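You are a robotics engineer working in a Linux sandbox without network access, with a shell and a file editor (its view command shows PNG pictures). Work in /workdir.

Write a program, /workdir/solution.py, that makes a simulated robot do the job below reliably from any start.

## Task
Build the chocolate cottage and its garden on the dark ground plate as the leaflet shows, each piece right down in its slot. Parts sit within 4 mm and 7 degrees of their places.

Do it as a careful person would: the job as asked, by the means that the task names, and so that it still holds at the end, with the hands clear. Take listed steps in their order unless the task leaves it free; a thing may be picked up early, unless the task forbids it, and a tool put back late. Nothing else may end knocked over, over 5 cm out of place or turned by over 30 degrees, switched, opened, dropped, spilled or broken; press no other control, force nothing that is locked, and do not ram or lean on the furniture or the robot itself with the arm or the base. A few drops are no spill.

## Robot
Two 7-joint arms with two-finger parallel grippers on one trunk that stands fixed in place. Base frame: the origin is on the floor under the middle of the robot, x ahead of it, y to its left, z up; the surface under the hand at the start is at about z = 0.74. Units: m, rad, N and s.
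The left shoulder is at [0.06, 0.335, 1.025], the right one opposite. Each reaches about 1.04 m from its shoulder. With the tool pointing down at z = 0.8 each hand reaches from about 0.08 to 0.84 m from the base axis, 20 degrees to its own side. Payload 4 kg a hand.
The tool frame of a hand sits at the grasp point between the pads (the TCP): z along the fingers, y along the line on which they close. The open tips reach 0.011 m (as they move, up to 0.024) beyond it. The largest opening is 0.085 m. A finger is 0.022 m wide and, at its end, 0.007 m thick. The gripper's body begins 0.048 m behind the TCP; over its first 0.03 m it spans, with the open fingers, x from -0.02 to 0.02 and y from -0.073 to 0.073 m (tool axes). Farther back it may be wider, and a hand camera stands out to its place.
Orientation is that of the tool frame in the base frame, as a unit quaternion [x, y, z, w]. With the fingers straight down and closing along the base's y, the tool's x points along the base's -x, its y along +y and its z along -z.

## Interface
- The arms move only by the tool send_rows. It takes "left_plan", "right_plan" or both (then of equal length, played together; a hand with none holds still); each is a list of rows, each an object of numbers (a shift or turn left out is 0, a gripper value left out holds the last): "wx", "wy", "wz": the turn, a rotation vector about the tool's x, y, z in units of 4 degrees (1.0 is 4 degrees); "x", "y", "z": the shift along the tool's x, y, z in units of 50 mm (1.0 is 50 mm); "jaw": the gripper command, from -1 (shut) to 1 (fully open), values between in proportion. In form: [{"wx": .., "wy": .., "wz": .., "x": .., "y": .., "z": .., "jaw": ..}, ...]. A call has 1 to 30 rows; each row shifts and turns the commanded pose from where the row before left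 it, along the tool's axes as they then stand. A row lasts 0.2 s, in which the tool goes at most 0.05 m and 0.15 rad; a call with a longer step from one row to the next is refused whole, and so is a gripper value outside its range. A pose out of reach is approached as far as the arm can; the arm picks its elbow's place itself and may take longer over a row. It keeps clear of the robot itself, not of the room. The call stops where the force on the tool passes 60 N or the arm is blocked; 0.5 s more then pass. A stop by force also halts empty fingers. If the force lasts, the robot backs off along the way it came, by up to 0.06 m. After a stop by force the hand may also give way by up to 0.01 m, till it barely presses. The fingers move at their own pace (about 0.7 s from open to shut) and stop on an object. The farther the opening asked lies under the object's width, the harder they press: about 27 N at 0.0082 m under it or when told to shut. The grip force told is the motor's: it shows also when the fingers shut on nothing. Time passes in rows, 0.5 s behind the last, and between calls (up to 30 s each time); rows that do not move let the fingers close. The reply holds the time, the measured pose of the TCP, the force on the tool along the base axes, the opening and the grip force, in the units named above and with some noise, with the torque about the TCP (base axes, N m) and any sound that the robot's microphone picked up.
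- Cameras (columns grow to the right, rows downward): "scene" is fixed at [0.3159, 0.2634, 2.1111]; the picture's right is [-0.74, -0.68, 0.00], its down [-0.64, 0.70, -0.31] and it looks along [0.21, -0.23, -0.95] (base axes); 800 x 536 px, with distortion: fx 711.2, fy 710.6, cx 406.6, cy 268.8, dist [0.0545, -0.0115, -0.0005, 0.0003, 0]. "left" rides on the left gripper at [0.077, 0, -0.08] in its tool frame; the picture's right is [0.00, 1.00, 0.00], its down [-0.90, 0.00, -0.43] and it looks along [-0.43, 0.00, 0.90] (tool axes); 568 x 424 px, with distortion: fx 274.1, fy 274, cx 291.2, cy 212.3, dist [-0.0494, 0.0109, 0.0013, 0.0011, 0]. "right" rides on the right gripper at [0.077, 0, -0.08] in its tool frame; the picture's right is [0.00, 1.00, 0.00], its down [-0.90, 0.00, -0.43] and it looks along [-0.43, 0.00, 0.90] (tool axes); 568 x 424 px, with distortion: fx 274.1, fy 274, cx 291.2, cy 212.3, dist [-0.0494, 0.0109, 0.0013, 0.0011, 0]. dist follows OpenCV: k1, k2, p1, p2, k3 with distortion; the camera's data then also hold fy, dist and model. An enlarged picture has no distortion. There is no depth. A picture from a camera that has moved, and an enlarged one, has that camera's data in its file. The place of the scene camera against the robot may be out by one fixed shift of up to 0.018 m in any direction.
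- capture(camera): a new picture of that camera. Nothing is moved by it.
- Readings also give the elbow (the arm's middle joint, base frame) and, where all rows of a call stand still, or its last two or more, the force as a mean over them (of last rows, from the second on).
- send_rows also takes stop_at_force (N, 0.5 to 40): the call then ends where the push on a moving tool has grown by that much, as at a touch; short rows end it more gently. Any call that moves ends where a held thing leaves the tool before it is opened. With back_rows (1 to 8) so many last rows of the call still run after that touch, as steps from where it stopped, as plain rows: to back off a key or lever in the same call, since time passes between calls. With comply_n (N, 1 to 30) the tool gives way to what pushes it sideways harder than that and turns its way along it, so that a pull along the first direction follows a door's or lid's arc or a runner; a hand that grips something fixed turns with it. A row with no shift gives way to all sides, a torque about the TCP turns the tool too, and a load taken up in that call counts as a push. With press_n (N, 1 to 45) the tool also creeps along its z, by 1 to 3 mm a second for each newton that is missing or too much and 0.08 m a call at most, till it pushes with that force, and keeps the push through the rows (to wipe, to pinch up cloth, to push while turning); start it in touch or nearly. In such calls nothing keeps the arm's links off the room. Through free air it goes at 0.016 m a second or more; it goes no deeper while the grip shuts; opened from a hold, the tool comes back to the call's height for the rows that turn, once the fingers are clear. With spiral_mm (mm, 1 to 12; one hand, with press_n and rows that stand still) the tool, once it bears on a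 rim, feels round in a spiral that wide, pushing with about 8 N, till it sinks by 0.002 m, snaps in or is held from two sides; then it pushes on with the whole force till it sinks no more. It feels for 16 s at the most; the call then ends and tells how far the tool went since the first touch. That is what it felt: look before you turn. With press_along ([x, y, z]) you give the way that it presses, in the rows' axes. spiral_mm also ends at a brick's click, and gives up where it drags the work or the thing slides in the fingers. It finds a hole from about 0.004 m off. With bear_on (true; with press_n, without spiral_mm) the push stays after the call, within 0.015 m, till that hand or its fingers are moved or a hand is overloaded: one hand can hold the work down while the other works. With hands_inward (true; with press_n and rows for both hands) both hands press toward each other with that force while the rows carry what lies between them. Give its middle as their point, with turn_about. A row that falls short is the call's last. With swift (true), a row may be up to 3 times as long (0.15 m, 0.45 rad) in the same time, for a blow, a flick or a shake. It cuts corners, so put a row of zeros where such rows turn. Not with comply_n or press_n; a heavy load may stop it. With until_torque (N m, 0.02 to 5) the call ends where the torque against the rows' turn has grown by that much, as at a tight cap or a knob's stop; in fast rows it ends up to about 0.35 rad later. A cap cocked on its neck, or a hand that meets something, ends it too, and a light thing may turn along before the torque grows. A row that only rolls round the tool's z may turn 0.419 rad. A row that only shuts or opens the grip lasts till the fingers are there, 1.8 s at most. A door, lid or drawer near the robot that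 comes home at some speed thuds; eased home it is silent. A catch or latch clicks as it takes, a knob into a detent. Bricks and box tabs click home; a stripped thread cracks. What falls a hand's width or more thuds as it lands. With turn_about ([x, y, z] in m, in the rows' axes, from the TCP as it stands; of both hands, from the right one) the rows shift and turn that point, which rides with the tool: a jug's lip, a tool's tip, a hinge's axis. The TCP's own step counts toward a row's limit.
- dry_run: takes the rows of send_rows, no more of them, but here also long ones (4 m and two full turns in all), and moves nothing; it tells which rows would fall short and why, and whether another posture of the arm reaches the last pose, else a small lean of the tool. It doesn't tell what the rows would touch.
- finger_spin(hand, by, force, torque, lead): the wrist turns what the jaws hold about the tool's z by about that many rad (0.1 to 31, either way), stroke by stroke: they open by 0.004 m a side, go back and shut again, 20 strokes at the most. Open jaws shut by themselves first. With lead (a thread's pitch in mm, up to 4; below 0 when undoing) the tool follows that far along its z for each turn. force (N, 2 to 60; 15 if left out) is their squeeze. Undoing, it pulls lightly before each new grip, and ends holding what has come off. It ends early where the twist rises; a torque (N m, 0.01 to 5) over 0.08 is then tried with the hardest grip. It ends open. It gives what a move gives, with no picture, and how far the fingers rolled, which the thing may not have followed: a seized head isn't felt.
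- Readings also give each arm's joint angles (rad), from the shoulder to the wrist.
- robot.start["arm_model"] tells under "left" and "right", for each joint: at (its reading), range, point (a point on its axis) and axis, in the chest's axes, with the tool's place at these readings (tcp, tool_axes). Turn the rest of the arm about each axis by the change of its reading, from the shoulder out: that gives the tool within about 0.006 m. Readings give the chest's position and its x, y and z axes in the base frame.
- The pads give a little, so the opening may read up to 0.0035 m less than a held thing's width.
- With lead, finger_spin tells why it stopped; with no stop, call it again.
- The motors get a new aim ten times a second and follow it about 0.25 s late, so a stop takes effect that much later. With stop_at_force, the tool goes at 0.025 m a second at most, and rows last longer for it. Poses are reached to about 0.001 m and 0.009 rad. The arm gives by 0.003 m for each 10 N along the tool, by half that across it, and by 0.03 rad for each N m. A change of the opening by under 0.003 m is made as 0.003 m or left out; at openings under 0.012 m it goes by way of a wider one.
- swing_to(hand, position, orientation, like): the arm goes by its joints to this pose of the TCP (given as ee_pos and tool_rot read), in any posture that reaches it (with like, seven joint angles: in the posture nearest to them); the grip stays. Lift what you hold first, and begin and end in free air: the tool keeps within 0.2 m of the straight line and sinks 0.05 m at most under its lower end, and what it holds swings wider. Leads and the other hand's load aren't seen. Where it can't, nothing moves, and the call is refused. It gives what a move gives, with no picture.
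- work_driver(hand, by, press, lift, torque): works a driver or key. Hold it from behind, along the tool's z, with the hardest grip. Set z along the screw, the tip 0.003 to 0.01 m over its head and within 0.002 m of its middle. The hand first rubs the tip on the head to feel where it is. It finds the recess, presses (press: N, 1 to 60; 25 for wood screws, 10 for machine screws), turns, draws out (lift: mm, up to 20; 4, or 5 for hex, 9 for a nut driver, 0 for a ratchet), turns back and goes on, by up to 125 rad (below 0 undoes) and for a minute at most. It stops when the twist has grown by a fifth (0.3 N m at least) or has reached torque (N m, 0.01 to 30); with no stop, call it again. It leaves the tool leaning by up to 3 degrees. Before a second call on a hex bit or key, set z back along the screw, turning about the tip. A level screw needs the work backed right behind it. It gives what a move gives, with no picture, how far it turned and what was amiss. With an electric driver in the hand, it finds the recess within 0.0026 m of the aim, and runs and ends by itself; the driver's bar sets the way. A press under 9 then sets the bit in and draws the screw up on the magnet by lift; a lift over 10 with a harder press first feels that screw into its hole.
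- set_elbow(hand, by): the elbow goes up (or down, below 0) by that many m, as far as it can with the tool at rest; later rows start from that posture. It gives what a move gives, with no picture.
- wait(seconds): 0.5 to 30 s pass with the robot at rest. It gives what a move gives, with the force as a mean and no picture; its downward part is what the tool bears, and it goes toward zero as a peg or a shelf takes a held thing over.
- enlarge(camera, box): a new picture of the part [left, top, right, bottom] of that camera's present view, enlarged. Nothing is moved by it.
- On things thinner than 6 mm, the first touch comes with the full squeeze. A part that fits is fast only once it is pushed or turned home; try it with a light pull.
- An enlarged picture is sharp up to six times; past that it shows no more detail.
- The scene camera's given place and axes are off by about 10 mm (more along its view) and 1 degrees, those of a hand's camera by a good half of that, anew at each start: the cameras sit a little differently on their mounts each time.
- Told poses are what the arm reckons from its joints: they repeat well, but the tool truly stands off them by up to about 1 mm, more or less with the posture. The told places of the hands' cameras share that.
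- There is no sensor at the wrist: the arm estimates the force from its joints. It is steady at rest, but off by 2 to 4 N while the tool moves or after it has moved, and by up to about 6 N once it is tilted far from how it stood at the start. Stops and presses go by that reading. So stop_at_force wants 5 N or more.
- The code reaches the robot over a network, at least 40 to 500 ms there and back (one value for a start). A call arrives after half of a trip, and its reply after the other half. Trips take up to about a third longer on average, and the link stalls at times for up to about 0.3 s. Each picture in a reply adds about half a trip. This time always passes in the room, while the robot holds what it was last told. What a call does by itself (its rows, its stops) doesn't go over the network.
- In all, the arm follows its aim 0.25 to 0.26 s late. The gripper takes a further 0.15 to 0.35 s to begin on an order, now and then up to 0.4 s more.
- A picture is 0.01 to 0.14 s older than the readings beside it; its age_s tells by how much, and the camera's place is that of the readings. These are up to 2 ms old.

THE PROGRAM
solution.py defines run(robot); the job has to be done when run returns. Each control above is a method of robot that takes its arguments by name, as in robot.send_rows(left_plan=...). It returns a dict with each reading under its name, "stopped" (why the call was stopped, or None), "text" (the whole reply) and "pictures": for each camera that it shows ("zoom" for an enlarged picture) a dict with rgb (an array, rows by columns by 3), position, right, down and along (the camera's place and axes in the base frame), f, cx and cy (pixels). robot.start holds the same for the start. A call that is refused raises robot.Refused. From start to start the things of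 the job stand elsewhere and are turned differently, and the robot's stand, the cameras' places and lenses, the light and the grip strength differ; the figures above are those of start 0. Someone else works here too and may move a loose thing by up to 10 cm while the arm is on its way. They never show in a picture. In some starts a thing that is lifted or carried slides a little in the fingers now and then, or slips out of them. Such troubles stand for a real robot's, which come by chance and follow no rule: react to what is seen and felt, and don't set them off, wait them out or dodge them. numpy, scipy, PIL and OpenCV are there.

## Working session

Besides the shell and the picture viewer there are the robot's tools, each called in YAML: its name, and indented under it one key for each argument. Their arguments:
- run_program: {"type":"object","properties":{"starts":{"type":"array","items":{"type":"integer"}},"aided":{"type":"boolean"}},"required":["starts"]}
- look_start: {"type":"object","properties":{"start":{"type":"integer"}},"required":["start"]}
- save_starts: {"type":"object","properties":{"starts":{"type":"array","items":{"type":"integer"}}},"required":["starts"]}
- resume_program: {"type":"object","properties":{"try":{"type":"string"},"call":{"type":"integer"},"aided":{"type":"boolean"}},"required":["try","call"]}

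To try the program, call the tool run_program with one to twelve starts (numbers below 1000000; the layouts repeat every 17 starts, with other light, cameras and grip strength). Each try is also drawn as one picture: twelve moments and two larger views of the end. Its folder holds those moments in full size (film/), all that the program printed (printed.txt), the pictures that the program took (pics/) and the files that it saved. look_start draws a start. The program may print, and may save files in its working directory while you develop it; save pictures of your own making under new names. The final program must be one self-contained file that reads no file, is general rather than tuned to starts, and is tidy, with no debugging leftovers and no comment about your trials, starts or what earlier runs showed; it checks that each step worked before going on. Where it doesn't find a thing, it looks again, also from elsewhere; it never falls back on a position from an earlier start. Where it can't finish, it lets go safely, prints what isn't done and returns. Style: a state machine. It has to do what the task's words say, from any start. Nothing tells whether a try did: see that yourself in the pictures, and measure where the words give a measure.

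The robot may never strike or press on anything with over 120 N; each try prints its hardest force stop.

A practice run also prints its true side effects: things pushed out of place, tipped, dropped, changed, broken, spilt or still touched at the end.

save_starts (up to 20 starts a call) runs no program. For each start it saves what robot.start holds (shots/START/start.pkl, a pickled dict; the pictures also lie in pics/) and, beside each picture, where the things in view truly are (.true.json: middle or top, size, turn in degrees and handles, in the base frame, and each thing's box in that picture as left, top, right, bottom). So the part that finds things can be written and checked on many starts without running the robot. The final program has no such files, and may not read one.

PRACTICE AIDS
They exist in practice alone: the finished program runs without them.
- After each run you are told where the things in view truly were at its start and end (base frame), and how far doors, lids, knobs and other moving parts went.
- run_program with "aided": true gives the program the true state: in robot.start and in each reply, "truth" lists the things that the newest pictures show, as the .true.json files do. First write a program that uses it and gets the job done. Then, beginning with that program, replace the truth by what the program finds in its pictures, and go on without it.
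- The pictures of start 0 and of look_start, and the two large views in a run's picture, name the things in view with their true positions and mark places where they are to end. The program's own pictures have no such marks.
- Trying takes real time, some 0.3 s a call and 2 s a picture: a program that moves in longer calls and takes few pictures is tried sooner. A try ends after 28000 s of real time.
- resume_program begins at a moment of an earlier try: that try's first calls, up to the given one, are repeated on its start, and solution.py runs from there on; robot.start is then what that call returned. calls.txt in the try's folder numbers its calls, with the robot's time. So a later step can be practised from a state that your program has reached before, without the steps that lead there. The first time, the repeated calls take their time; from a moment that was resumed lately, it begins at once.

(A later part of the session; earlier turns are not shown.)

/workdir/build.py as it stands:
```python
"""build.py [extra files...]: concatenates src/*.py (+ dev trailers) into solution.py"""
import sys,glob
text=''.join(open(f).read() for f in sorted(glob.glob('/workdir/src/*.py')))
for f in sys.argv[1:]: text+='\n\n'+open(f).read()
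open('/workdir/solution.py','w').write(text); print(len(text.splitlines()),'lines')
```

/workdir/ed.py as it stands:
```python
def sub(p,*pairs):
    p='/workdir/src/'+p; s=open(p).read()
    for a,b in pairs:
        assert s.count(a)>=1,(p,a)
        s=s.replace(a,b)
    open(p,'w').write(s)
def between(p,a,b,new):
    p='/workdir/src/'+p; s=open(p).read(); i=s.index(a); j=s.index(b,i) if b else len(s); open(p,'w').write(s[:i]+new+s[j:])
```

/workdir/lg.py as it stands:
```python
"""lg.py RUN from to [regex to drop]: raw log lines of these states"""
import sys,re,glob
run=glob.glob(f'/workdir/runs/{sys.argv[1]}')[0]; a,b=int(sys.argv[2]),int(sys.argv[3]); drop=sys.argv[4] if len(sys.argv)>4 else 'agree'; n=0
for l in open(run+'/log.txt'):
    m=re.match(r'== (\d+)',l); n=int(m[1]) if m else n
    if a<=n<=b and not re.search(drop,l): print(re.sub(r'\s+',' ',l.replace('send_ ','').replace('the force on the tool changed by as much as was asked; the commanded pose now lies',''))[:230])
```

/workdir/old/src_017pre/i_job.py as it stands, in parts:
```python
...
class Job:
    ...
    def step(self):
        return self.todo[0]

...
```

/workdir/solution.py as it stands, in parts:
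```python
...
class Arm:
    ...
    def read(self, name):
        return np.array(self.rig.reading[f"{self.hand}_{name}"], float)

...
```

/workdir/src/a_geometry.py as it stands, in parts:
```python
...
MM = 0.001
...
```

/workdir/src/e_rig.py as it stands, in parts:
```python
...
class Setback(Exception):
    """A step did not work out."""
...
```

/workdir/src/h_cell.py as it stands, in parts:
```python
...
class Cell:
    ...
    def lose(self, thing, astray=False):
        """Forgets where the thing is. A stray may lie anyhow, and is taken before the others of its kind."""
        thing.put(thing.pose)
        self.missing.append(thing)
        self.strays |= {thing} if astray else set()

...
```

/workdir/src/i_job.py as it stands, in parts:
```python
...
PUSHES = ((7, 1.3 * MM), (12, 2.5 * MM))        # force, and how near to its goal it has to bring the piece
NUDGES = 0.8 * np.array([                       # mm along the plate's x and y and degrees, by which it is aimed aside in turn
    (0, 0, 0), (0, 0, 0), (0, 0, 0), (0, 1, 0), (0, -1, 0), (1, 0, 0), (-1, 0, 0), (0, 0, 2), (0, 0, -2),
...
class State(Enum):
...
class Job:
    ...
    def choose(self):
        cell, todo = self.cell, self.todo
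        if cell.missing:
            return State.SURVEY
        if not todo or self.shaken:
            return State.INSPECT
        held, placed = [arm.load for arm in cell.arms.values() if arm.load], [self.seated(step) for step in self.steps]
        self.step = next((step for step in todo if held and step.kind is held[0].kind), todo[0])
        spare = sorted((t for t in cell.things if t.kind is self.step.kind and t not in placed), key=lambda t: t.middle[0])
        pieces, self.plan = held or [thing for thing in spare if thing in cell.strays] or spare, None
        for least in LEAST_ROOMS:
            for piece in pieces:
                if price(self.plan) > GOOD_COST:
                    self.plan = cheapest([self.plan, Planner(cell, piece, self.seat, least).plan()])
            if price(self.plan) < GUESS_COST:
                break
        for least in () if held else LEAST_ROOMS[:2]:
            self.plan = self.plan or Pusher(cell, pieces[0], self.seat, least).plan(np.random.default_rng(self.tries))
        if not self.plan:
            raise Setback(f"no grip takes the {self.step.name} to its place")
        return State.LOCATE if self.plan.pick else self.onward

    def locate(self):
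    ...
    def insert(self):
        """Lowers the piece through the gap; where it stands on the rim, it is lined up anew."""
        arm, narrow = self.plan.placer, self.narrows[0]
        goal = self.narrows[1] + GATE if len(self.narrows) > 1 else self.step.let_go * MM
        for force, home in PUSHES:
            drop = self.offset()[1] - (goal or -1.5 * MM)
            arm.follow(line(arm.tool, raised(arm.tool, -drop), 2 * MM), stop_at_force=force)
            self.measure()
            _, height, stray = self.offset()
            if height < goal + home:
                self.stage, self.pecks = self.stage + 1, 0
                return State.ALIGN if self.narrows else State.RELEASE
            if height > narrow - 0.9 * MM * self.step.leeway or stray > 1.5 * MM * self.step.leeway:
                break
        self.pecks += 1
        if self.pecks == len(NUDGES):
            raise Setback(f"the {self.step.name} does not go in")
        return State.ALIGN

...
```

```bash
cd /workdir; python3 sm.py 032_start74 | cut -c1-330
```

```text
# 032_start74
 1SURVEY
2 back gable t95: 3.9 l w8 45 0 131 -> r w8 45 0 40 MEET [665.  11. 813.] 23.6 | 52/2.5 A 11/0.7 I -0/0.8 SEAT[ 0.1 -0.04 -0.21 0.08 0.08 0.11]
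11 front gable t214: 1.4 l w8 30 0 131 -> l w8 30 0 116  1.2 | 116/0.8 A 12/1.3 11/0.3 I -0/0.8 SEAT[ 0.16 0.04 -0.19 0.06 -0.02 0. ]
19 right wall t282: 1.5 l w8 30 0 83 -> l w8 30 0 116  4.5 | 115/2.6 A 66/0.4 I 61/0.3 A 62/0.4 I 55/0.3 A 55/0.6 I 11/2.0 A 12/0.5 I -0/0.2 SEAT[-0.05 0.01 -0.08 -0.07 0.07 0.08]
33 back gable t391: 34SURVEY
35 back gable t465: 2.2 r w8 60 0 117 -> r w8 60 0 116  1.4 | 116/1.0 A 11/1.2 11/0.5 I -0/0.2 SEAT[-0.1 0.12 -0.23 0.04 -0.03 0.14]
43 left wall t540: 1.2 l w8 30 0 72 -> l w8 30 0 116  2.9 | 117/2.7 A 67/0.5 I 62/0.7 A 61/0.5 I 56/0.6 A 55/1.5 56/0.4 I 10/0.7 A 12/0.5 I 0/0.5 SEAT[ 0.12 0.03 -0.05 -0.05 0.04 -0.02]
57 chimney t634: 1.9 l w20 45 0 72 -> l w20 45 0 116  5.8 | 118/2.2 A 11/1.7 12/0.5 I 1/0.8 SEAT[ 0.07 0.22 0.24 0.11 -0.03 1.66]
65 door t709: 1.9 l w26 15 0 70 -> l w26 15 0 131  3.0 | 130/1.1 A 12/0.5 I* 3/0.4 3/0.7 A 6/0.2 11/0.2 I* 3/0.3 3/0.3 A 7/0.3 11/0.1 I* 3/0.2 3/0.4 A 7/0.9 11/0.8 I* 3/0.6 3/0.5 A 7/0.9 12/1.1 12/0.1 I* 3/0.8 3/0.9 A 6/0.6 12/1.1 12/0.6 I* 3/0.6 3/0.5 A 6/0.5 12/0.5 I 3/0.7 3/0.9 A 3/0.3 10/0.3 I* 3/0.6 3/0.6 A 7/0.3 11/0.2 I* 
104 door t996: 1.0 l - -> l w26 15 0 131  0.7 | 129/1.3 A 12/0.3 I 3/0.4 3/0.6 A 3/0.4 11/0.7 I* 3/0.6 3/0.8 A 6/0.1 12/0.8 I* 3/0.2 3/0.7 A 7/0.8 11/0.3 I 3/0.4 3/0.5 A 3/1.1 11/1.0 12/0.6 I 3/0.9 3/1.1 A 3/0.3 12/0.7 I 3/0.4 3/0.7 A 3/0.7 12/0.4 I* 3/0.7 3/0.9 A 7/0.5 11/0.4 I* 3/0.3 3/0.3 A 8/0.6 11/0.4 I 3/0.5 3/0.6 A 3/1.3 
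138 right roof t1238: 1.7 r w57 15 0 70 -> r w57 42 35 72  2.2 | 83/1.4 A 17/0.7 I 1/0.8 SEAT[-0.17 -0.2 0.03 0.01 0.04 0.16]
146 left roof t1304: 9.1 r w57 45 0 70 -> l w57 42 0 72 MEET [665.  75. 826.] 5.3 | 107/4.4 A 17/1.2 I 2/1.2 SEAT[-0.16 0.14 0.35 -0.14 0.17 -0.02]
155 chimney top t1433: 1.7 l w17 30 0 70 -> l w17 30 0 40  9.1 | 40/0.9 A 14/0.4 I -1/1.0 SEAT[-0.2 0.4 0.35 -0.07 -0.12 0. ]
163 wafer roll t1539: 3.7 r w11 30 0 70 -> r w11 30 0 40  4.0 | 44/1.7 A 13/1.5 12/0.9 I 4/0.8 SEAT[ 0.07 0.27 0.09 -0.06 0.08 -0. ]
171 toadstool stalk t1618: 2.1 r w14 30 0 70 -> r w14 30 0 139  13.0 | 140/0.3 A 12/1.0 11/0.9 11/1.0 I 1/0.3 SEAT[ 0.05 0.23 0.03 -0.06 -0.02 -0. ]
179 lower tree half t1708: 1.3 r w6 30 0 121 -> r w6 30 0 128  3.5 | 127/3.1 A 12/0.4 I -0/0.5 SEAT[-0.26 -0.11 -0.08 0.06 -0.1 0.07]
187 toadstool hat t1789: 4.5 l w36 45 0 70 -> l w36 45 35 114  5.1 | 114/1.5 A 10/0.5 I -0/0.3 SEAT[-0.1 0.33 -0.09 0.03 -0.01 0.02]
195 upper tree half t1890: 2.6 r w6 30 0 70 -> r w6 30 0 128  3.8 | 126/1.7 A 90/0.3 I 46/1.8 A 46/0.6 I 12/0.6 A I 0/0.4 SEAT[ 0.16 0.07 -0.13 0.09 0.04 -0.25]
207 middle fence t1978: 1.2 r w46 0 0 70 -> r w46 0 0 121  4.5 | 119/0.9 A 12/0.3 I -0/0.5 SEAT[-0.24 -0.07 0.04 0.07 -0.07 -0.09]
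215 left fence t2041: 0.7 r w6 15 0 70 -> r w6 15 0 121  3.8 | 122/1.9 A 12/1.2 12/0.3 I 0/0.3 SEAT[ 0.04 0.09 0.21 -0.02 0.14 0.03]
223 right fence t2117: 1.0 r w6 15 0 70 -> r w6 15 0 131  2.4 | 132/0.8 A 11/0.5 I 0/0.3 SEAT[ 0.09 0.09 0.18 0.01 0.01 -0.06]
231  t2183: 232INSPECT
```

```bash
cd /workdir; python3 lg.py 032_start74 65 76 | cut -c1-230 | head -90
```

```text
== 65 CHOOSE [door] call 346 t 709 cpu 108 
 PLAN 1.9 left w26 tilt 15 back 0 rise 70 -> left w26 tilt 15 back 0 rise 131 cpu 3.0 
== 66 LOCATE [door] call 346 t 709 cpu 111 
 347 swing l n0 [490.1 215.5 895.7] F [-2. 0. -2.] open 85.1 0.0 t 717 dq 0.06 
 348 l n2 [538.8 201.5 895.3] F [-2. -0. -1.] open 85.1 0.1 t 718 
 AT door [563.1 202.6 769.4] yaw -88.8 tilt 0.0 
== 67 PICK [door] call 349 t 718 cpu 111 
 350 l n1 jaw [538.5 201.6 895.8] F [-2. 0. -2.] open 37.6 0.1 t 720 
 351 l n2 [550.8 201.9 852.2] F [-3. -0. -1.] open 37.6 0.0 t 722 
 352 l n8 [550.8 202.7 822.4] F [ 0. 0. -1.] open 37.6 0.0 t 724 
 354 l n12 [550.9 203. 782.7] F [-1. -1. -1.] open 37.6 0.1 t 728 
 355 l n1 [550. 202.2 782.3] F [-2. -2. -2.] open 37.6 0.1 t 728 
 356 l n1 jaw [550.1 202.4 782.4] F [ 0. -2. -1.] open 25.5 11.7 t 730 
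 360 l n1 jaw [550.1 202.4 782.4] F [-0. -2. -0.] open 25.5 20.1 t 735 
 361 l n4 [550.4 202.6 802.1] F [-1. -1. -1.] open 25.5 19.9 t 737 
 362 l n2 [549.8 202.1 852.9] F [-2. -1. -1.] open 25.5 19.9 t 738 
== 68 CARRY [door] call 362 t 738 cpu 112 
 363 swing l n0 [613.8 144.5 841.3] F [-2. -0. 0.] open 25.5 20.0 t 739 dq 0.01 
 364 swing l n0 [642.1 52.1 909.3] F [-1. -0. -1.] open 25.5 19.6 t 741 dq 0.02 
 365 swing l n0 [634.7 -75.4 917.8] F [-0. 0. -2.] open 25.5 20.4 t 743 dq 0.02 
 MEASURE h 130.4 stray 1.11 off [ 1.09 0.02 130.45 0.66 -0.29 0.42] inhand [ 0.71 -0.66 1.77 -0.15 0.3 -0.23] plate [682.16 -73.35 -93.92] 
== 69 ALIGN [door] call 367 t 743 cpu 112 
 368 l n1 [634.6 -73.8 917.3] F [-1. -2. 1.] open 25.5 19.7 t 746 
 369 l n30 [634.8 -73.4 799.4] F [-2. -1. -0.] open 25.5 20.3 t 752 
 370 l n1 [634.2 -73.9 799.4] F [-1. -0. -1.] open 25.5 20.0 t 753 
 371 l n1 [634.7 -75. 799.1] F [-2. 0. -1.] open 25.5 20.0 t 754 
 MEASURE h 11.9 stray 0.48 off [ 0.36 0.21 11.94 0.19 -0.02 0.4 ] inhand [ 0.81 -0.67 1.81 -0.15 0.28 -0.24] plate [682.09 -73.31 -93.88] 
== 70 INSERT [door] call 373 t 754 cpu 114 
 374 l n7 [635.1 -74.7 790.6] F [-2. -2. -0.] open 25.5 19.9 t 759 STOP stopped in row 7 (left hand): on the row's line, as far along as th 
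 MEASURE h 3.4 stray 0.44 off [ 0.16 0.33 3.37 0.15 -0.04 0.33] inhand [ 0.7 -0.66 1.77 -0.15 0.29 -0.23] plate [681.95 -73.38 -93.83] 
 377 l n3 [635. -74.9 790.4] F [-4. 0. 6.] open 25.5 20.2 t 762 
 MEASURE h 3.2 stray 0.72 off [ 0.48 0.45 3.24 0.35 -0.1 0.34] inhand [ 0.69 -0.66 1.76 -0.15 0.29 -0.23] plate [681.93 -73.33 -93.82] 
== 71 ALIGN [door] call 379 t 762 cpu 117 
 380 l n4 [634.8 -74.4 793.4] F [ 0. -1. -2.] open 25.5 19.7 t 766 
 MEASURE h 6.2 stray 0.18 off [-0.14 0.06 6.24 -0.08 0.24 -0.18] inhand [ 0.79 -0.67 1.8 -0.15 0.28 -0.24] plate [681.98 -73.31 -93.82] 
 383 l n3 [635. -74.5 798.6] F [-1. -2. -1.] open 25.5 20.4 t 769 
 MEASURE h 11.3 stray 0.24 off [-0.06 0.19 11.35 -0.17 0.22 -0.15] inhand [ 0.89 -0.67 1.83 -0.15 0.24 -0.25] plate [682.13 -73.29 -93.86] 
== 72 INSERT [door] call 385 t 769 cpu 119 
 386 l n7 [635.2 -74. 790.4] F [-2. -3. 0.] open 25.5 20.2 t 774 STOP stopped in row 7 (left hand): on the row's line, as far along as th 
 MEASURE h 3.3 stray 0.28 off [-0.23 0.06 3.34 -0.3 -0.25 -0.15] inhand [ 0.76 -0.67 1.78 -0.15 0.31 -0.24] plate [682.03 -73.38 -93.83] 
 389 l n3 [635.2 -74.2 790.2] F [-3. -2. 5.] open 25.5 19.8 t 777 
 MEASURE h 3.3 stray 0.31 off [ 0.04 0.29 3.26 0.02 -0.35 -0.09] inhand [ 0.7 -0.66 1.77 -0.15 0.29 -0.23] plate [682.17 -73.37 -93.82] 
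== 73 ALIGN [door] call 391 t 777 cpu 122 
 392 l n4 [635. -74.2 794. ] F [-2. -1. -2.] open 25.5 19.9 t 780 
 MEASURE h 6.6 stray 0.27 off [-0.23 0.1 6.59 0.03 0.09 -0.1 ] inhand [ 0.85 -0.67 1.82 -0.15 0.26 -0.25] plate [681.99 -73.42 -93.83] 
 395 l n3 [634.7 -74.4 798.4] F [-2. -0. -3.] open 25.5 19.6 t 784 
 MEASURE h 11.3 stray 0.05 off [-0.01 -0. 11.27 0.09 0.08 -0.1 ] inhand [ 0.85 -0.67 1.81 -0.14 0.31 -0.25] plate [682.1 -73.34 -93.85] 
== 74 INSERT [door] call 397 t 784 cpu 124 
 398 l n7 [634.9 -74.4 790.4] F [-1. -0. 1.] open 25.5 20.2 t 788 STOP stopped in row 7 (left hand): on the row's line, as far along as th 
 MEASURE h 3.4 stray 0.25 off [-0.21 0.09 3.39 0.07 0.06 -0.13] inhand [ 0.75 -0.67 1.78 -0.15 0.3 -0.24] plate [682.05 -73.38 -93.83] 
 401 l n3 [635. -74.6 790.2] F [-2. 0. 6.] open 25.5 20.7 t 791 
 MEASURE h 3.3 stray 0.43 off [ 0.12 0.38 3.26 0.35 -0.13 -0.15] inhand [ 0.7 -0.66 1.77 -0.15 0.29 -0.23] plate [682. -73.38 -93.83] 
== 75 ALIGN [door] call 403 t 791 cpu 127 
 404 l n4 [635.2 -74.5 794.2] F [ 1. -2. -1.] open 25.5 20.3 t 795 
 MEASURE h 6.8 stray 0.92 off [-0.24 -0.81 6.78 -0.24 0.28 0.35] inhand [ 0.71 -0.66 1.77 -0.15 0.3 -0.23] plate [682.15 -73.37 -93.85] 
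 407 l n3 [635.4 -74.6 798.7] F [-1. -2. -1.] open 25.5 19.3 t 798 
 MEASURE h 11.2 stray 0.77 off [ 0.03 -0.75 11.17 -0.56 -0.06 -0.07] inhand [ 0.88 -0.67 1.82 -0.14 0.26 -0.25] plate [682.03 -73.44 -93.85] 
== 76 INSERT [door] call 409 t 798 cpu 130 
 410 l n7 [635.5 -74.3 790.8] F [-3. -1. -0.] open 25.5 19.8 t 803 STOP stopped in row 7 (left hand): on the row's line, as far along as th 
 MEASURE h 3.4 stray 0.58 off [ 0.03 -0.56 3.36 -0.38 -0.11 -0.11] inhand [ 0.7 -0.66 1.77 -0.15 0.29 -0.23] plate [682.12 -73.51 -93.84] 
 413 l n3 [635.5 -74.6 790.6] F [-5. 0. 6.] open 25.5 20.0 t 806 
 MEASURE h 3.3 stray 0.51 off [ 0.35 -0.38 3.25 -0.19 -0.17 0. ] inhand [ 0.68 -0.66 1.76 -0.15 0.29 -0.23] plate [682.22 -73.44 -93.82] 
```

```bash
cd /workdir; python3 lg.py 032_start74 130 137 | cut -c1-230 | head -70; cat runs/032_start74/printed.txt
```

```text
== 130 ALIGN [door] call 713 t 1188 cpu 278 
 714 l n1 [630.8 -69.9 801.5] F [-1. -3. 1.] open 25.5 20.2 t 1191 
 MEASURE h 11.1 stray 0.30 off [-0.02 0.22 11.07 -0.11 -0.12 0.31] inhand [-0.82 -0.12 3.13 0.02 1.04 0. ] plate [676.76 -70.09 -94.87] 
== 131 INSERT [door] call 716 t 1191 cpu 280 
 717 l n7 [630.2 -70.4 793.5] F [-2. -2. -0.] open 25.5 20.2 t 1196 STOP stopped in row 7 (left hand): on the row's line, as far along as th 
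 MEASURE h 3.0 stray 0.54 off [ 0.41 -0.27 2.96 -0.12 -0.13 0.31] inhand [-0.84 -0.11 3.12 0.02 1.04 0.01] plate [676.64 -70.22 -94.86] 
 720 l n3 [630.3 -70.4 793.4] F [-4. -1. 5.] open 25.5 20.1 t 1200 
 MEASURE h 2.9 stray 0.50 off [ 0.44 -0.16 2.91 -0.05 -0.18 0.26] inhand [-0.82 -0.12 3.13 0.02 1.05 0. ] plate [676.66 -70.22 -94.86] 
== 132 ALIGN [door] call 722 t 1200 cpu 283 
 723 l n4 [630.7 -70.3 797.4] F [-5. -3. -1.] open 25.5 20.3 t 1204 
 MEASURE h 6.8 stray 1.05 off [-0.41 -0.94 6.82 -0.21 0.13 0.15] inhand [-0.83 -0.12 3.12 0.02 1.04 0. ] plate [676.88 -70.18 -94.88] 
 726 l n3 [632.6 -69.7 802.8] F [-1. -1. -1.] open 25.5 19.6 t 1207 
 MEASURE h 12.1 stray 1.50 off [-1.13 0.91 12.12 0.14 0.21 0.28] inhand [-0.8 -0.12 3.13 0.02 1.05 -0. ] plate [676.89 -70.08 -94.92] 
 729 l n1 [631.8 -70.8 802.4] F [-1. -1. 1.] open 25.5 19.9 t 1210 
 MEASURE h 12.0 stray 0.47 off [-0.06 0.42 11.95 0.23 0.2 -0.2 ] inhand [-0.85 -0.11 3.12 0.02 1.03 0.01] plate [677.03 -70.1 -94.92] 
== 133 INSERT [door] call 731 t 1210 cpu 287 
 732 l n7 [630.6 -71.3 800.3] F [-1. -2. -2.] open 25.5 19.7 t 1214 STOP stopped in row 3 (left hand): on the row's line, as far along as th 
 MEASURE h 9.8 stray 1.13 off [ 0.54 -0.93 9.78 0.02 0.22 -0.24] inhand [-0.84 -0.11 3.12 0.02 1.04 0. ] plate [676.97 -70.02 -94.9 ] 
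== 134 ALIGN [door] call 734 t 1214 cpu 289 
 735 l n2 [629. -69.8 802.4] F [-1. -2. -1.] open 25.5 19.9 t 1217 
 MEASURE h 11.8 stray 0.96 off [-0.44 0.79 11.82 -0.1 -0.22 -0.19] inhand [-0.63 -0.13 3.19 0.04 1.09 -0.03] plate [676.98 -70.18 -94.91] 
 738 l n1 [628.2 -70.7 802.4] F [-2. -2. -2.] open 25.5 20.3 t 1221 
 MEASURE h 9.6 stray 1.04 off [ 0.49 -0.84 9.63 -2.08 -0.26 0.33] inhand [-0.68 -0.02 4.98 0. -0.89 -0.06] plate [676.96 -70.21 -94.92] 
 741 l n2 [627.8 -70.1 803.9] F [-2. -2. -2.] open 25.5 19.3 t 1225 
 MEASURE h 11.7 stray 0.28 off [ 0.27 -0.05 11.72 0.25 0.02 0.01] inhand [-1.06 0.05 5.36 -0.01 -0.44 -0.06] plate [677.02 -70.15 -94.92] 
== 135 INSERT [door] call 743 t 1225 cpu 295 
 744 l n7 [628.7 -70.1 793. ] F [ 0. -0. 2.] open 25.5 20.4 t 1229 
 MEASURE h 0.6 stray 1.16 off [-0.26 1.13 0.64 0.42 -0.04 0.04] inhand [-0.93 -0. 5.03 0.02 -0.55 -0.07] plate [676.82 -70.17 -94.91] 
== 136 RELEASE [door] call 746 t 1229 cpu 296 
 747 l n1 jaw [627.8 -70.3 791.3] F [-3. -0. -2.] open 32.8 0.2 t 1233 
 748 l n4 [628.1 -69.6 811.6] F [-1. -1. -3.] open 32.8 0.0 t 1235 
 749 l n4 [627.8 -70.1 918.9] F [-1. -2. -0.] open 32.8 0.1 t 1236 
== 137 CHECK [right roof] call 749 t 1236 cpu 296 
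 750 l n1 jaw [628.1 -70.1 918.9] F [-1. -2. -0.] open 85.1 0.1 t 1238 
 AT door [642.2 -72. 773.4] yaw -95.0 tilt 0.0 
 SEAT door [-0.08 -0.08 0.01 -0. -0.03 -0.09] 
The back gable is in its place.
The front gable is in its place.
The right wall is in its place.
The back gable is in its place.
The left wall is in its place.
The chimney is in its place.
Setback in INSERT: the door does not go in
The door is in its place.
The right roof is in its place.
The left roof is in its place.
The chimney top is in its place.
The wafer roll is in its place.
The toadstool stalk is in its place.
The lower tree half is in its place.
The toadstool hat is in its place.
The upper tree half is in its place.
The middle fence is in its place.
The left fence is in its place.
The right fence is in its place.
The cottage and its garden are built.
END t 2270.3 calls 1278 pics 516 cpu 454
```

```bash
cd /workdir; cat replay.py | head -50; grep -n -i "door" src/b_parts.py; sed -n '372,378p' runs/032_start74/calls.txt | cut -c1-200; python3 lg.py 032_start74 70 70 'xxxx' | cut -c1-200
```

```text
"""replay.py RUN STATE [count]: re-runs states offline on the recorded replies; overlays go to v/o*.png"""
import sys,glob,pickle,os
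sys.path.insert(0,'/workdir')
exec(''.join(open(f).read() for f in sorted(glob.glob('/workdir/src/*.py')))+open('/workdir/dev_log.py').read())
from mont import mont
def overlay(view,traced,gain=1.5):
    im=np.clip(view.rgb*gain,0,255).astype(np.uint8)[...,::-1].copy()
    tr=Trace(view,traced)
    if len(tr.points):
        s,o=tr.scan(5); ok=(s*(np.abs(o)<(1.2+0.35*tr.per_mm)[:,None])).max(1)>np.where(tr.plain,0.3,0.15)
        for p,k,m in zip(tr.pixels,ok,tr.plain): cv2.circle(im,tuple(np.rint(p*8).astype(int)),8,((0,255,0) if k else (0,0,255)) if m else (255,200,0),-1,cv2.LINE_AA,3)
    return im
class Replay:
    class Refused(Exception): pass
    def __init__(self,run,at):
        self.replies=pickle.load(open(run+'/replies.pkl','rb')); self.at=at
        self.files=[f for f in sorted(glob.glob(run+'/pics/*.png'),key=lambda f:int(os.path.basename(f).split('_')[0])) if not os.path.basename(f).startswith('000')]
    def picture(self,p):
        p=dict(p); p['rgb']=cv2.imread(self.files[p['index']])[...,::-1].copy(); return p
    def __getattr__(self,control):
        def f(**a):
            pic=control in('capture','enlarge')
            while (self.replies[self.at][0] in('capture','enlarge'))!=pic:
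                if not pic: return self.last()
                self.at+=1
            c,r=self.replies[self.at]; self.at+=1
            if isinstance(r,str): raise self.Refused(r)
            r=dict(r); ps=[self.picture(p) for p in r['pictures'].values()]
            r['pictures']={n:p for p in ps for n in('zoom','left','right')} if False else ({('zoom' if control=='enlarge' else a['camera']):ps[0]} if ps else {})
            return r
        return f
    def last(self):
        return [r for c,r in self.replies[:self.at] if not isinstance(r,str) and 'left_ee_pos' in r][-1]
def load(run,n):
    run=glob.glob(f'/workdir/runs/{run}')[0]; R=Replay(run,0); _D['robot']=R; _D['save']=False
    job,d,at=_loads(open(f'{run}/s{n:03d}.pkl','rb').read()); R.at=at; _D.update(d); _D['states']-=1
    for a in job.cell.arms.values():
        pass
    if not hasattr(job,"stage"): job.stage=0; job.__dict__.pop("narrows",0)
    return job,R
IMS=[]
def hook(views,traced,r):
    for v in views: IMS.append((overlay(v,traced),f'{traced[0].kind.name[:12]} {r[0]:.2f}'))
if __name__=='__main__':
    job,R=load(sys.argv[1],int(sys.argv[2])); _D['hook']=hook
    try:
        for _ in range(int(sys.argv[3]) if len(sys.argv)>3 else 1): job.state=getattr(job,job.state.name.lower())()
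    except (Setback,IndexError) as e: print('ENDED',repr(e))
    for f in glob.glob('/workdir/v/o*.png'): os.remove(f)
    for k in range(0,len(IMS),4): mont([i for i,_ in IMS[k:k+4]],2,f'/workdir/v/o{k//4}.png',1,[l for _,l in IMS[k:k+4]])
45:def door_shape():
154:DOOR = Kind("door", door_shape(), ((Y, 6, (-13, 13), (0, 52)), (X, 26, (-3, 3), (3, 39))))
172:               (CHIMNEY, 65, 60), (STALK, 65, -10), (DOOR, 65, -75)]
204:            Step("chimney", CHIMNEY, slot(5)), Step("door", DOOR, slot(4)),
372 754.6 s capture
373 755.0 s enlarge
374 758.9 s send_rows
375 759.1 s capture
376 759.5 s enlarge
377 762.2 s send_rows
378 762.5 s capture
== 70 INSERT [door] call 373 t 754 cpu 114 
 374 l n7 [635.1 -74.7 790.6] F [-2. -2. -0.] open 25.5 19.9 t 759 STOP stopped in row 7 (left hand): on the row's line, as far along as th 
 agree ground plate 0.93 n864 pic134 [ 0.1 -0.2 -0.7 -0.1 0.1 0. ] [ 0.3 -0.1 0.1 -0.1 0.1 0. ] 
 agree door 0.75 n4 pic134 
 agree door 0.75 n4 pic134 
 MEASURE h 3.4 stray 0.44 off [ 0.16 0.33 3.37 0.15 -0.04 0.33] inhand [ 0.7 -0.66 1.77 -0.15 0.29 -0.23] plate [681.95 -73.38 -93.83] 
 377 l n3 [635. -74.9 790.4] F [-4. 0. 6.] open 25.5 20.2 t 762 
 agree ground plate 0.92 n866 pic136 [ 0.1 -0.2 -0.7 -0.1 0.1 0. ] [ 0.3 -0. 0.1 -0.1 0.1 0. ] 
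 agree door 0.50 n4 pic136 
 agree door 1.00 n3 pic136 
 agree door 0.50 n4 pic136 
 MEASURE h 3.2 stray 0.72 off [ 0.48 0.45 3.24 0.35 -0.1 0.34] inhand [ 0.69 -0.66 1.76 -0.15 0.29 -0.23] plate [681.93 -73.33 -93.82] 
```

```bash
cd /workdir; python3 lg.py 032_start74 31 42 '^ *[0-9]+ (l|r|swing) ' | cut -c1-200 | grep -v "^ agree ground" | head -70
```

```text
== 31 RELEASE [right wall] call 188 t 368 cpu 56 
 189 l n1 jaw [ 704.2 -113.3 823.3] F [-2. 0. -0.] open 14.7 0.1 t 371 
 190 l n4 [ 704.3 -113.4 843.8] F [-2. 1. -0.] open 14.7 0.0 t 373 
 191 l n4 [ 703.7 -112.5 939.5] F [-2. -1. -2.] open 14.7 0.0 t 374 
== 32 CHECK [left wall] call 191 t 374 cpu 56 
 192 l n1 jaw [ 704.1 -112.5 940. ] F [-2. -1. -1.] open 84.7 0.0 t 376 
 agree side wall 0.86 n139 pic69 
 agree side wall 0.86 n139 pic69 
 agree gable 0.12 n128 pic69 
 agree gable 0.00 n0 pic69 
 agree gable 0.00 n0 pic69 
 agree gable 0.29 n124 pic71 
 agree gable 0.99 n120 pic71 
 agree gable 0.99 n120 pic71 
 agree gable 0.95 n111 pic71 
 AT side wall [ 701.8 -114. 778.8] yaw 176.2 tilt 0.1 
 SEAT right wall [-0.05 0.01 -0.08 -0.07 0.07 0.08] 
== 33 CHOOSE [back gable] call 198 t 391 cpu 57 
== 34 SURVEY [back gable] call 198 t 391 cpu 57 
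 199 r n3 [ 697.5 -175.3 957.6] F [1. 1. 0.] open 84.7 0.1 t 393 
 200 r n3 [ 649.1 -187. 1008. ] F [-0. 1. 1.] open 84.7 0.0 t 394 
 203 r n6 [ 551.8 -156.7 1050.2] F [0. 0. 2.] open 84.7 0.1 t 406 
 210 l n2 [712.7 1.4 909.9] F [-2. 0. 0.] open 84.7 0.2 t 442 
 212 r n2 [ 731.2 -119.4 926.3] F [-0. -1. 0.] open 84.7 0.0 t 444 
 215 l n3 [667.8 25.1 960. ] F [-3. -1. -0.] open 84.7 0.0 t 451 
 agree gable 0.96 n198 pic78 
 agree gable 0.37 n186 pic78 
 agree gable 0.28 n211 pic78 
 agree gable 0.24 n196 pic78 
 agree gable 0.32 n175 pic78 
 agree gable 0.85 n297 pic78 
 agree gable 0.85 n297 pic78 
 agree side wall 0.92 n260 pic78 
 agree side wall 0.92 n260 pic78 
 ground plate [682.6 -73.6 747.9] yaw -93.9 tilt 0.0 
 house rack [636.3 268.5 745.4] yaw -88.8 tilt 0.0 
 garden rack [ 608. -365.7 745.4] yaw -73.5 tilt 0.0 
 roof [ 784.9 -263.6 748.1] yaw -91.2 tilt 0.0 
 roof [ 855.6 -376.9 748.1] yaw -95.1 tilt 0.0 
 wafer roll [ 851.1 -479.8 744.9] yaw 78.6 tilt 90.0 
 toadstool hat [924. 180.2 749. ] yaw 0.2 tilt 0.0 
 chimney top [783.7 301.6 748.5] yaw 0.2 tilt 0.0 
 gable [753.2 -83.7 795.2] yaw 85.7 tilt 4.5 
 level 0.7393511998325744 [-5.34 0.04 3.19 -0.45 -0.46 -0.38] [-2.98 -7.04 -9.91 -0.23 0.11 -0. ] 
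== 35 CHOOSE [back gable] call 217 t 465 cpu 72 
 PLAN 2.2 right w8 tilt 60 back 0 rise 117 -> right w8 tilt 60 back 0 rise 116 cpu 1.4 
== 36 LOCATE [back gable] call 217 t 465 cpu 73 
 agree gable 0.96 n57 pic79 
 AT gable [754.6 -84.3 795.2] yaw 85.8 tilt 4.5 
== 37 PICK [back gable] call 220 t 492 cpu 74 
 221 r n1 jaw [ 755.1 -135. 975.1] F [-0. 2. 3.] open 19.6 0.1 t 494 
 222 r n2 [756. -97.4 952.5] F [-1. 0. 2.] open 19.6 0.0 t 496 
 223 r n20 [755.6 -97. 874.7] F [-1. 1. 3.] open 19.6 0.1 t 501 
 agree gable 1.00 n64 pic80 
 225 r n10 [757.5 -97.1 836. ] F [-0. 3. 4.] open 19.6 0.0 t 504 
 226 r n1 [756.8 -96.3 835.3] F [0. 3. 2.] open 19.6 0.0 t 505 
 227 r n1 [756.9 -96.7 835.9] F [-0. 3. 2.] open 19.6 0.2 t 506 
 228 r n1 jaw [756.5 -96.7 836.1] F [-2. 3. 2.] open 7.9 33.9 t 508 
 229 r n4 [757. -97.1 856.2] F [-1. 2. 0.] open 7.9 34.0 t 509 
 230 r n4 [756. -96.9 952.2] F [1. 3. 1.] open 7.9 33.7 t 511 
== 38 CARRY [back gable] call 230 t 511 cpu 74 
 agree gable 0.95 n101 pic82 
 agree gable 0.97 n100 pic82 
 MEASURE h 115.5 stray 1.04 off [ -0.09 -1.01 115.54 0.06 -0.33 -0.04] inhand [-0.58 -0.13 -0.21 0.04 0.32 -0.08] plate [682.94 -74.16 -93.94] 
== 39 ALIGN [back gable] call 234 t 516 cpu 75 
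 235 r n1 [750. -95.6 951.6] F [-0. 3. 1.] open 7.9 34.1 t 518 
 236 r n27 [750.2 -96.9 849.3] F [-0. 1. 2.] open 7.9 34.4 t 525 
 237 r n1 [749.2 -96.3 847.5] F [-0. 1. 1.] open 7.9 33.9 t 526 
 agree gable 0.94 n68 pic84 
 agree gable 0.93 n69 pic84 
```

```bash
cd /workdir; OMP_NUM_THREADS=1 python3 replay.py 032_start74 70 1 >/dev/null 2>&1; ls v/o*; sed -n 45,56p src/b_parts.py; sed -n 20,44p src/b_parts.py; sed -n 185,215p src/b_parts.py
```

```text
v/o0.png
v/o1.png
v/o2.png
v/o3.png
def door_shape():
    return Shape([foot(13, 3, 20, "pink"), plank([(-13, 20), (13, 20)] + arc(13, 39, range(0, 181, 15)), 3, "pink"),
                  paint(whole([(0, 33), (5, 39), (0, 45)]), 3)])


def chimney_shape():
    courses = [box((-10.2, 10.2), (-10.2, 10.2), (z, z + 1.3), "milk", paint=True) for z in range(21, 96, 12)]
    body = box((-9.75, 9.75), (-9.75, 9.75), (0, 100.7), "dark")
    return Shape([body, lathe([(4, 99), (4, 108.5), (2.8, 111)], "dark")] + courses)


def tree_shape(slit, top):

def foot(half_width, half, top, colour, left=None):
    """The bevelled lower end of a part, which goes into a slot."""
    left = -half_width if left is None else left
    return Solid(list(product((left, half_width), (-half, half), (BEVEL[1], top)))
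                 + list(product((left + BEVEL[0], half_width - BEVEL[0]), (BEVEL[0] - half, half - BEVEL[0]), (0,))),
                 colour)


def planks(outlines, half, colour):
    return [plank(outline, half, colour) for outline in outlines]


def gable_shape():
    eaves = both([(38, 54.3), (44.7, 48.7), (53.7, 59.4), (49.6, 62.9), (45.6, 58.1)])
    return Shape([foot(38, 4, 20, "milk"), plank(whole([(38, 20), (38, 64.4), (0, 96.3)]), 4, "milk")]
                 + planks([[(x, z) for x, z in e[:2] + e[4:]] + [(e[0][0], 64.4)] for e in eaves], 4, "milk")
                 + planks([e[1:] for e in eaves], 4, "milk") + [paint(arc(8, 71.3, range(0, 360, 15)), 4)])


def wall_shape():
    panes = [p for x in (9.8, 19.3) for z in (27, 37.7) for p in both(rectangle(x, x + 8.2, z, z + 9.3))]
    return Shape([foot(30, 4, 20, "milk"), plank(rectangle(-41, 41, 9.6, 63), 4, "milk")] + [paint(p, 4) for p in panes])


    narrows: tuple = (PLATE_TOP - SLOT_FLOOR,)      # heights at which it enters a gap
    let_go: float = 0                               # height at which it is let go
    leeway: float = 1                               # how much wider than a slot that gap is
    slants: tuple = ()                              # poses over which it enters the first gaps, instead of the seat


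def leaflet_steps():
    def slot(index, degrees=0):
        return standing(*PLATE_SLOTS[index][:2], SLOT_FLOOR, degrees)

    def wall(name, index):
        """It goes between the gables one shoulder after the other, each with room to spare."""
        slants = [slot(index) @ standing(0, aside, 9.6) @ turn(X, 3.5) @ standing(0, 0, -9.6, 90) for aside in (1.5, -1.5)]
        return Step(name, WALL, slot(index, 90), (64.5, 59, 53, 9), slants=tuple(slants))

    house = standing(5, 22, SLOT_FLOOR)
    eave = standing(45.3, 0, 58.35) @ turn(Y, 40) @ standing(-28.7, 0, -10)
    return [Step("back gable", GABLE, slot(0)), Step("front gable", GABLE, slot(1)),
            wall("right wall", 3), wall("left wall", 2),
            Step("chimney", CHIMNEY, slot(5)), Step("door", DOOR, slot(4)),
            Step("right roof", ROOF, house @ eave, (14,), 0.6, 2),
            Step("left roof", ROOF, house @ turn(Z, 180) @ eave, (14,), 0.6, 2),
            Step("chimney top", POT, slot(5) @ standing(0, 0, 100.7), (11,), 0, 2),
            Step("wafer roll", WAFER, house @ standing(0, 0, 101.8) @ turn(X, 90), (10,), 4, 2),
            Step("toadstool stalk", STALK, slot(6)), Step("lower tree half", LOWER_TREE, slot(7)),
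            Step("toadstool hat", HAT, slot(6) @ standing(0, 0, 25.1), (8,), 0, 2),
            Step("upper tree half", UPPER_TREE, slot(8, 90), (87, 44, 9)),
            Step("middle fence", FENCE, slot(10)), Step("left fence", FENCE, slot(9)), Step("right fence", FENCE, slot(11))]


# ---------------------------------------------------------------- the hand (mm, in the tool frame)
```

View /workdir/v/o0.png

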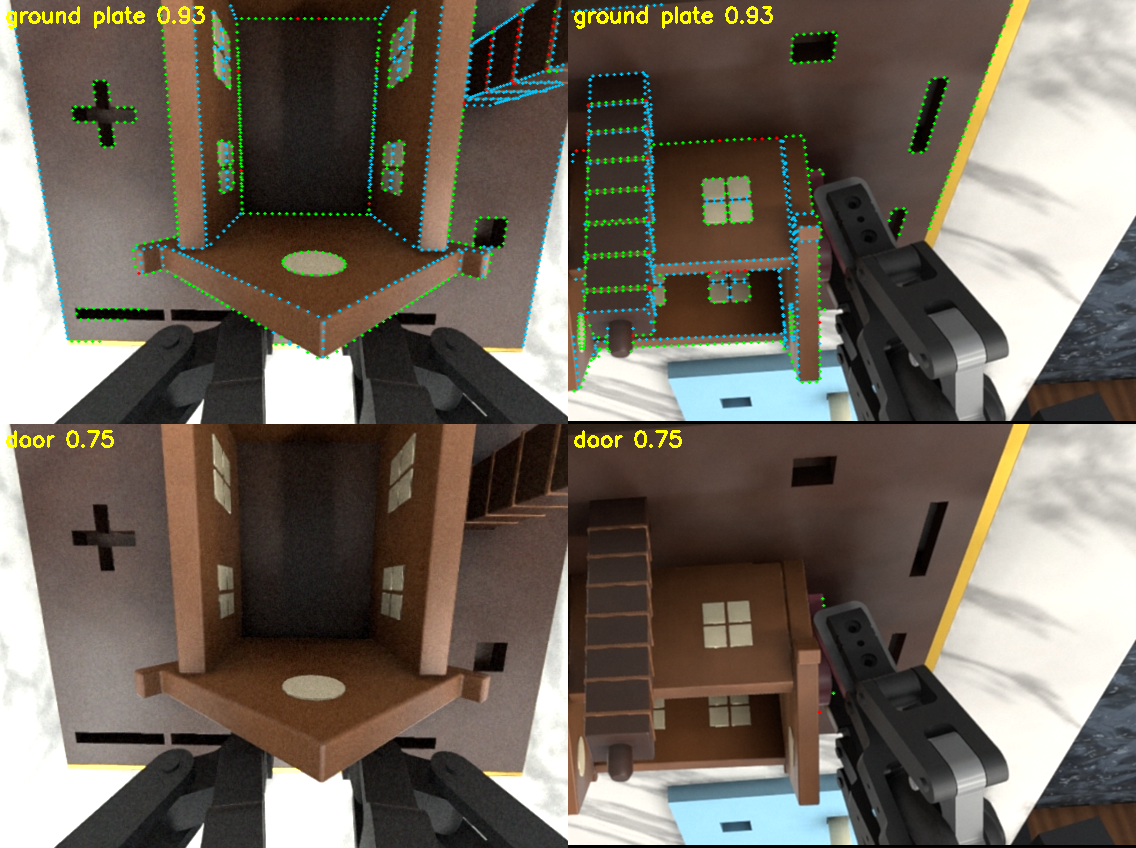

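```bash
cd /workdir; cp -r src old/src_032; grep -n -A6 "def sits_at" src/b_parts.py; cat > /tmp/e.py <<'E'
from ed import *
sub('i_job.py',
('''        if not self.plan:
            raise Setback(f"no grip''','''        if not self.plan:
            if not held:
                cell.lose(pieces[0], astray=True)
            raise Setback(f"no grip'''),
('''        self.pecks += 1
        if self.pecks == len(NUDGES):''','''        self.pecks += 1
        if self.pecks > 2 and len(self.narrows) == 1 and height < goal + DEEP / self.step.leeway:
            return State.RELEASE
        if self.pecks == len(NUDGES):'''),
('''NUDGES = 0.8''','''DEEP = 4.5 * MM                 # a piece that still stops this near to its seat is let go, to be judged in full view
NUDGES = 0.8'''))
E
PYTHONPATH=. python3 /tmp/e.py; diff -r old/src_032 src; cat mkresume.py; cat /tmp/stop.py; python3 mkresume.py 032_start75 43
```

```text
137:    def sits_at(self, T, place):
138-        """Whether a piece at this pose is right down in that place."""
139-        place = self.nearest(place, T)
140-        place = pose(aimed(place[:3, 2], T[:3, 0]), place[:3, 3]) if self.round else place
141-        error = apply(T, self.shape.middle) - apply(place, self.shape.middle)
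142-        return np.linalg.norm(error) < 3 * MM and error[2] < 2 * MM and gap(place, T)[1] < 5 * DEG
143-
diff -r old/src_032/i_job.py src/i_job.py
7a8
> DEEP = 4.5 * MM                 # a piece that still stops this near to its seat is let go, to be judged in full view
108a110,111
>             if not held:
>                 cell.lose(pieces[0], astray=True)
311a315,316
>         if self.pecks > 2 and len(self.narrows) == 1 and height < goal + DEEP / self.step.leeway:
>             return State.RELEASE
"""mkresume.py RUN STATE [trailers]: builds solution.py to resume at that state; prints the call number"""
import sys,base64,re,subprocess
run,n=sys.argv[1],int(sys.argv[2])
b=open(f'/workdir/runs/{run}/s{n:03d}.pkl','rb').read()
open('/tmp/resume.py','w').write('RESUME = %r\n'%base64.b64encode(b).decode())
subprocess.run(['python3','/workdir/build.py','/workdir/dev_log.py','/tmp/resume.py',*sys.argv[3:]])
print([l for l in open(f'/workdir/runs/{run}/log.txt') if l.startswith(f'== {n} ')], len(b))
STOP_AT = lambda job: job.tries > 14
2940 lines
['== 43 CHOOSE [left wall] call 230 t 566 cpu 72\n'] 19845
```

resume_program:
  try: "032_start75"
  call: 230

```text
start 75: the program ran to its end; ended at 2148 s after 727 calls; force stops 0; side effects: none; picture: runs/033_start75/film.png
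truly, at the start (base frame, m): chocolate ground plate middle [0.674, -0.057, 0.748], turned -90.0 degrees; chocolate gable middle [0.694, 0.29, 0.792], turned -89.0 degrees; chocolate gable middle [0.644, 0.289, 0.792], turned -89.0 degrees; chocolate side wall middle [0.594, 0.289, 0.775], turned -89.0 degrees; chocolate side wall middle [0.544, 0.288, 0.775], turned -89.0 degrees; pink chocolate door middle [0.546, 0.168, 0.77], turned -89.0 degrees; chocolate chimney middle [0.681, 0.17, 0.799], turned -89.0 degrees; toadstool stalk middle [0.611, 0.169, 0.76], turned -89.0 degrees; lower tree half middle [0.668, -0.336, 0.787], turned -99.0 degrees; upper tree half middle [0.654, -0.425, 0.794], turned -99.0 degrees; chocolate fence middle [0.619, -0.328, 0.762], turned -99.0 degrees; chocolate fence middle [0.605, -0.417, 0.762], turned -99.0 degrees; chocolate fence middle [0.569, -0.321, 0.762], turned -99.0 degrees; chocolate roof middle [0.786, -0.275, 0.749], turned -77.0 degrees; chocolate roof middle [0.807, -0.376, 0.749], turned -103.0 degrees; wafer roll middle [0.822, -0.474, 0.745], turned -115.0 degrees
truly, at the end (base frame, m): chocolate ground plate middle [0.674, -0.057, 0.748], turned -90.0 degrees; chocolate gable middle [0.65, -0.062, 0.796], turned -90.0 degrees; chocolate gable middle [0.742, -0.062, 0.796], turned -90.0 degrees; chocolate side wall middle [0.696, -0.096, 0.779], turned 0.0 degrees; pink chocolate door middle [0.64, -0.062, 0.774], turned -90.0 degrees; chocolate chimney middle [0.714, -0.134, 0.803], turned -90.0 degrees; toadstool stalk middle [0.646, -0.151, 0.764], turned -104.0 degrees; lower tree half middle [0.7, 0.029, 0.791], turned -90.0 degrees; upper tree half middle [0.7, 0.029, 0.798], turned 180.0 degrees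; chocolate fence middle [0.601, -0.107, 0.766], turned -90.0 degrees; chocolate fence middle [0.601, 0.033, 0.766], turned -90.0 degrees; chocolate fence middle [0.601, -0.017, 0.766], turned -90.0 degrees; chocolate roof middle [0.695, -0.085, 0.824], turned -90.0 degrees; chocolate roof middle [0.696, -0.039, 0.824], turned 90.0 degrees; wafer roll middle [0.696, -0.062, 0.85], turned -90.0 degrees; chimney top middle [0.714, -0.135, 0.858], turned -102.0 degrees
Setback in CHOOSE: no grip takes the left wall to its place
The left wall is in its place.
The chimney is in its place.
The door is in its place.
The right roof is in its place.
Setback in CARRY: the roof slipped out of the left hand
The left roof is in its place.
The chimney top is in its place.
The wafer roll is in its place.
The toadstool stalk is in its place.
The lower tree half is in its place.
The toadstool hat is in its place.
The upper tree half is in its place.
The middle fence is in its place.
The left fence is in its place.
The right fence is in its place.
The cottage and its garden are built.
END t 2148.1 calls 957 pics 206 cpu 260
```

```bash
cd /workdir; for r in runs/030_start* runs/032_start* runs/033_start*; do echo $r $(stat -c %y $r/solution.py $r/film.png $r/printed.txt | cut -c12-19 | tr '\n' ' ') $(tail -1 $r/printed.txt); done; python3 build.py; python3 -m pyflakes solution.py 2>&1 | head; python3 -c "import ast;ast.parse(open('solution.py').read())"; grep -n -i -E "open\(|pickle|truth|dev_|STOP_AT|RESUME|start ?[0-9]" solution.py; head -40 solution.py; tail -5 solution.py; md5sum solution.py; ps aux --sort=-%cpu | head -4
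```

```text
runs/030_start65 19:27:46 00:00:00 20:09:20 END t 1710.5 calls 898 pics 282 cpu 253
runs/030_start66 19:27:14 00:00:00 20:08:05 END t 1612.7 calls 839 pics 254 cpu 233
runs/030_start67 19:27:45 00:00:00 20:02:48 END t 1398.1 calls 822 pics 244 cpu 233
runs/030_start68 19:27:14 00:00:00 20:11:11 END t 1753.0 calls 964 pics 281 cpu 292
runs/030_start69 19:27:47 00:00:00 20:03:46 END t 1417.5 calls 821 pics 253 cpu 244
runs/030_start70 19:27:15 00:00:00 20:08:45 END t 1639.9 calls 885 pics 274 cpu 253
runs/030_start71 19:27:45 00:00:00 20:04:21 END t 1497.7 calls 812 pics 246 cpu 232
runs/030_start72 19:27:13 00:00:00 20:06:44 END t 1494.7 calls 864 pics 281 cpu 257
runs/032_start73 20:26:07 00:00:00 21:04:31 END t 1492.8 calls 855 pics 259 cpu 227
runs/032_start74 20:25:06 00:00:00 21:27:19 END t 2270.3 calls 1278 pics 516 cpu 454
runs/032_start75 20:25:06 00:00:00 20:38:41 END t 565.8 calls 230 pics 91 cpu 77
runs/032_start76 20:26:14 00:00:00 21:07:45 END t 1704.7 calls 822 pics 260 cpu 223
runs/032_start77 20:26:12 00:00:00 21:05:31 END t 1574.1 calls 834 pics 243 cpu 209
runs/032_start78 20:26:09 00:00:00 21:08:18 END t 1767.2 calls 802 pics 245 cpu 212
runs/032_start79 20:25:08 00:00:00 21:05:57 END t 1603.4 calls 851 pics 249 cpu 229
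runs/032_start80 20:25:06 00:00:00 21:02:30 END t 1449.7 calls 820 pics 252 cpu 220
runs/033_start75 21:33:32 00:00:00 22:15:40 END t 2148.1 calls 957 pics 206 cpu 260
2800 lines
python3.13: No module named pyflakes
1358:            tool, -3 * MM * (not piece.kind.soft)), 2 * MM), stop_at_force=6)
2535:        arm.go(raised(off, 0.04 * (not way.back)), pace=4 * MM, stop_at_force=10)
2542:        arm.go(raised(off, 0.012 * (not way.back)), tool, pace=4 * MM, stop_at_force=10)
2559:        arm.follow(line(arm.tool, shift(stroke) @ arm.tool, 3 * MM), stop_at_force=8)
2584:        taker.go(tool, pace=4 * MM, stop_at_force=10)
2681:                arm.go(target, pace=4 * MM, stop_at_force=10)
2694:            arm.follow(line(arm.tool, raised(arm.tool, -drop), 2 * MM), stop_at_force=force)
from contextlib import suppress
from dataclasses import dataclass, replace
from enum import Enum, auto
from functools import cached_property, lru_cache
from itertools import product

import cv2
import numpy as np
from scipy.ndimage import gaussian_filter, gaussian_filter1d, maximum_filter
from scipy.spatial import ConvexHull
from scipy.spatial.distance import cdist
from scipy.spatial.transform import Rotation

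MM = 0.001
DEG = np.pi / 180
X, Y, Z = np.eye(3)
HANDS = ("left", "right")
OTHER = {"left": "right", "right": "left"}
SIDE = {"left": 1.0, "right": -1.0}


# ---------------------------------------------------------------- poses

def pose(rot=np.eye(3), at=(0, 0, 0)):
    T = np.eye(4)
    T[:3, :3], T[:3, 3] = rot, at
    return T


def spin(vector):
    return cv2.Rodrigues(np.asarray(vector, float))[0]


def turn(axis, degrees):
    return pose(spin(axis * degrees * DEG))


def shift(at):
    return pose(at=at)

        return State.DONE


def run(robot):
    Job(robot).run()
934c8e6cf3e103ec012bdd4e5c513102  solution.py
USER       PID %CPU %MEM    VSZ   RSS TTY      STAT START   TIME COMMAND
root         1  0.4  0.3  69016 15660 ?        S<Ll 01:55   5:14 /process_api --firecracker-init --addr 0.0.0.0:2024 --max-ws-buffer-size 32768 --block-local-connections --log-vsock-port 5002 --control-vsock-port 5001 --listen-vsock-port 2024 --tcp-readiness-only --auth-required
root        43  0.0  0.0      0     0 ?        SN   01:55   0:15 [khugepaged]
```

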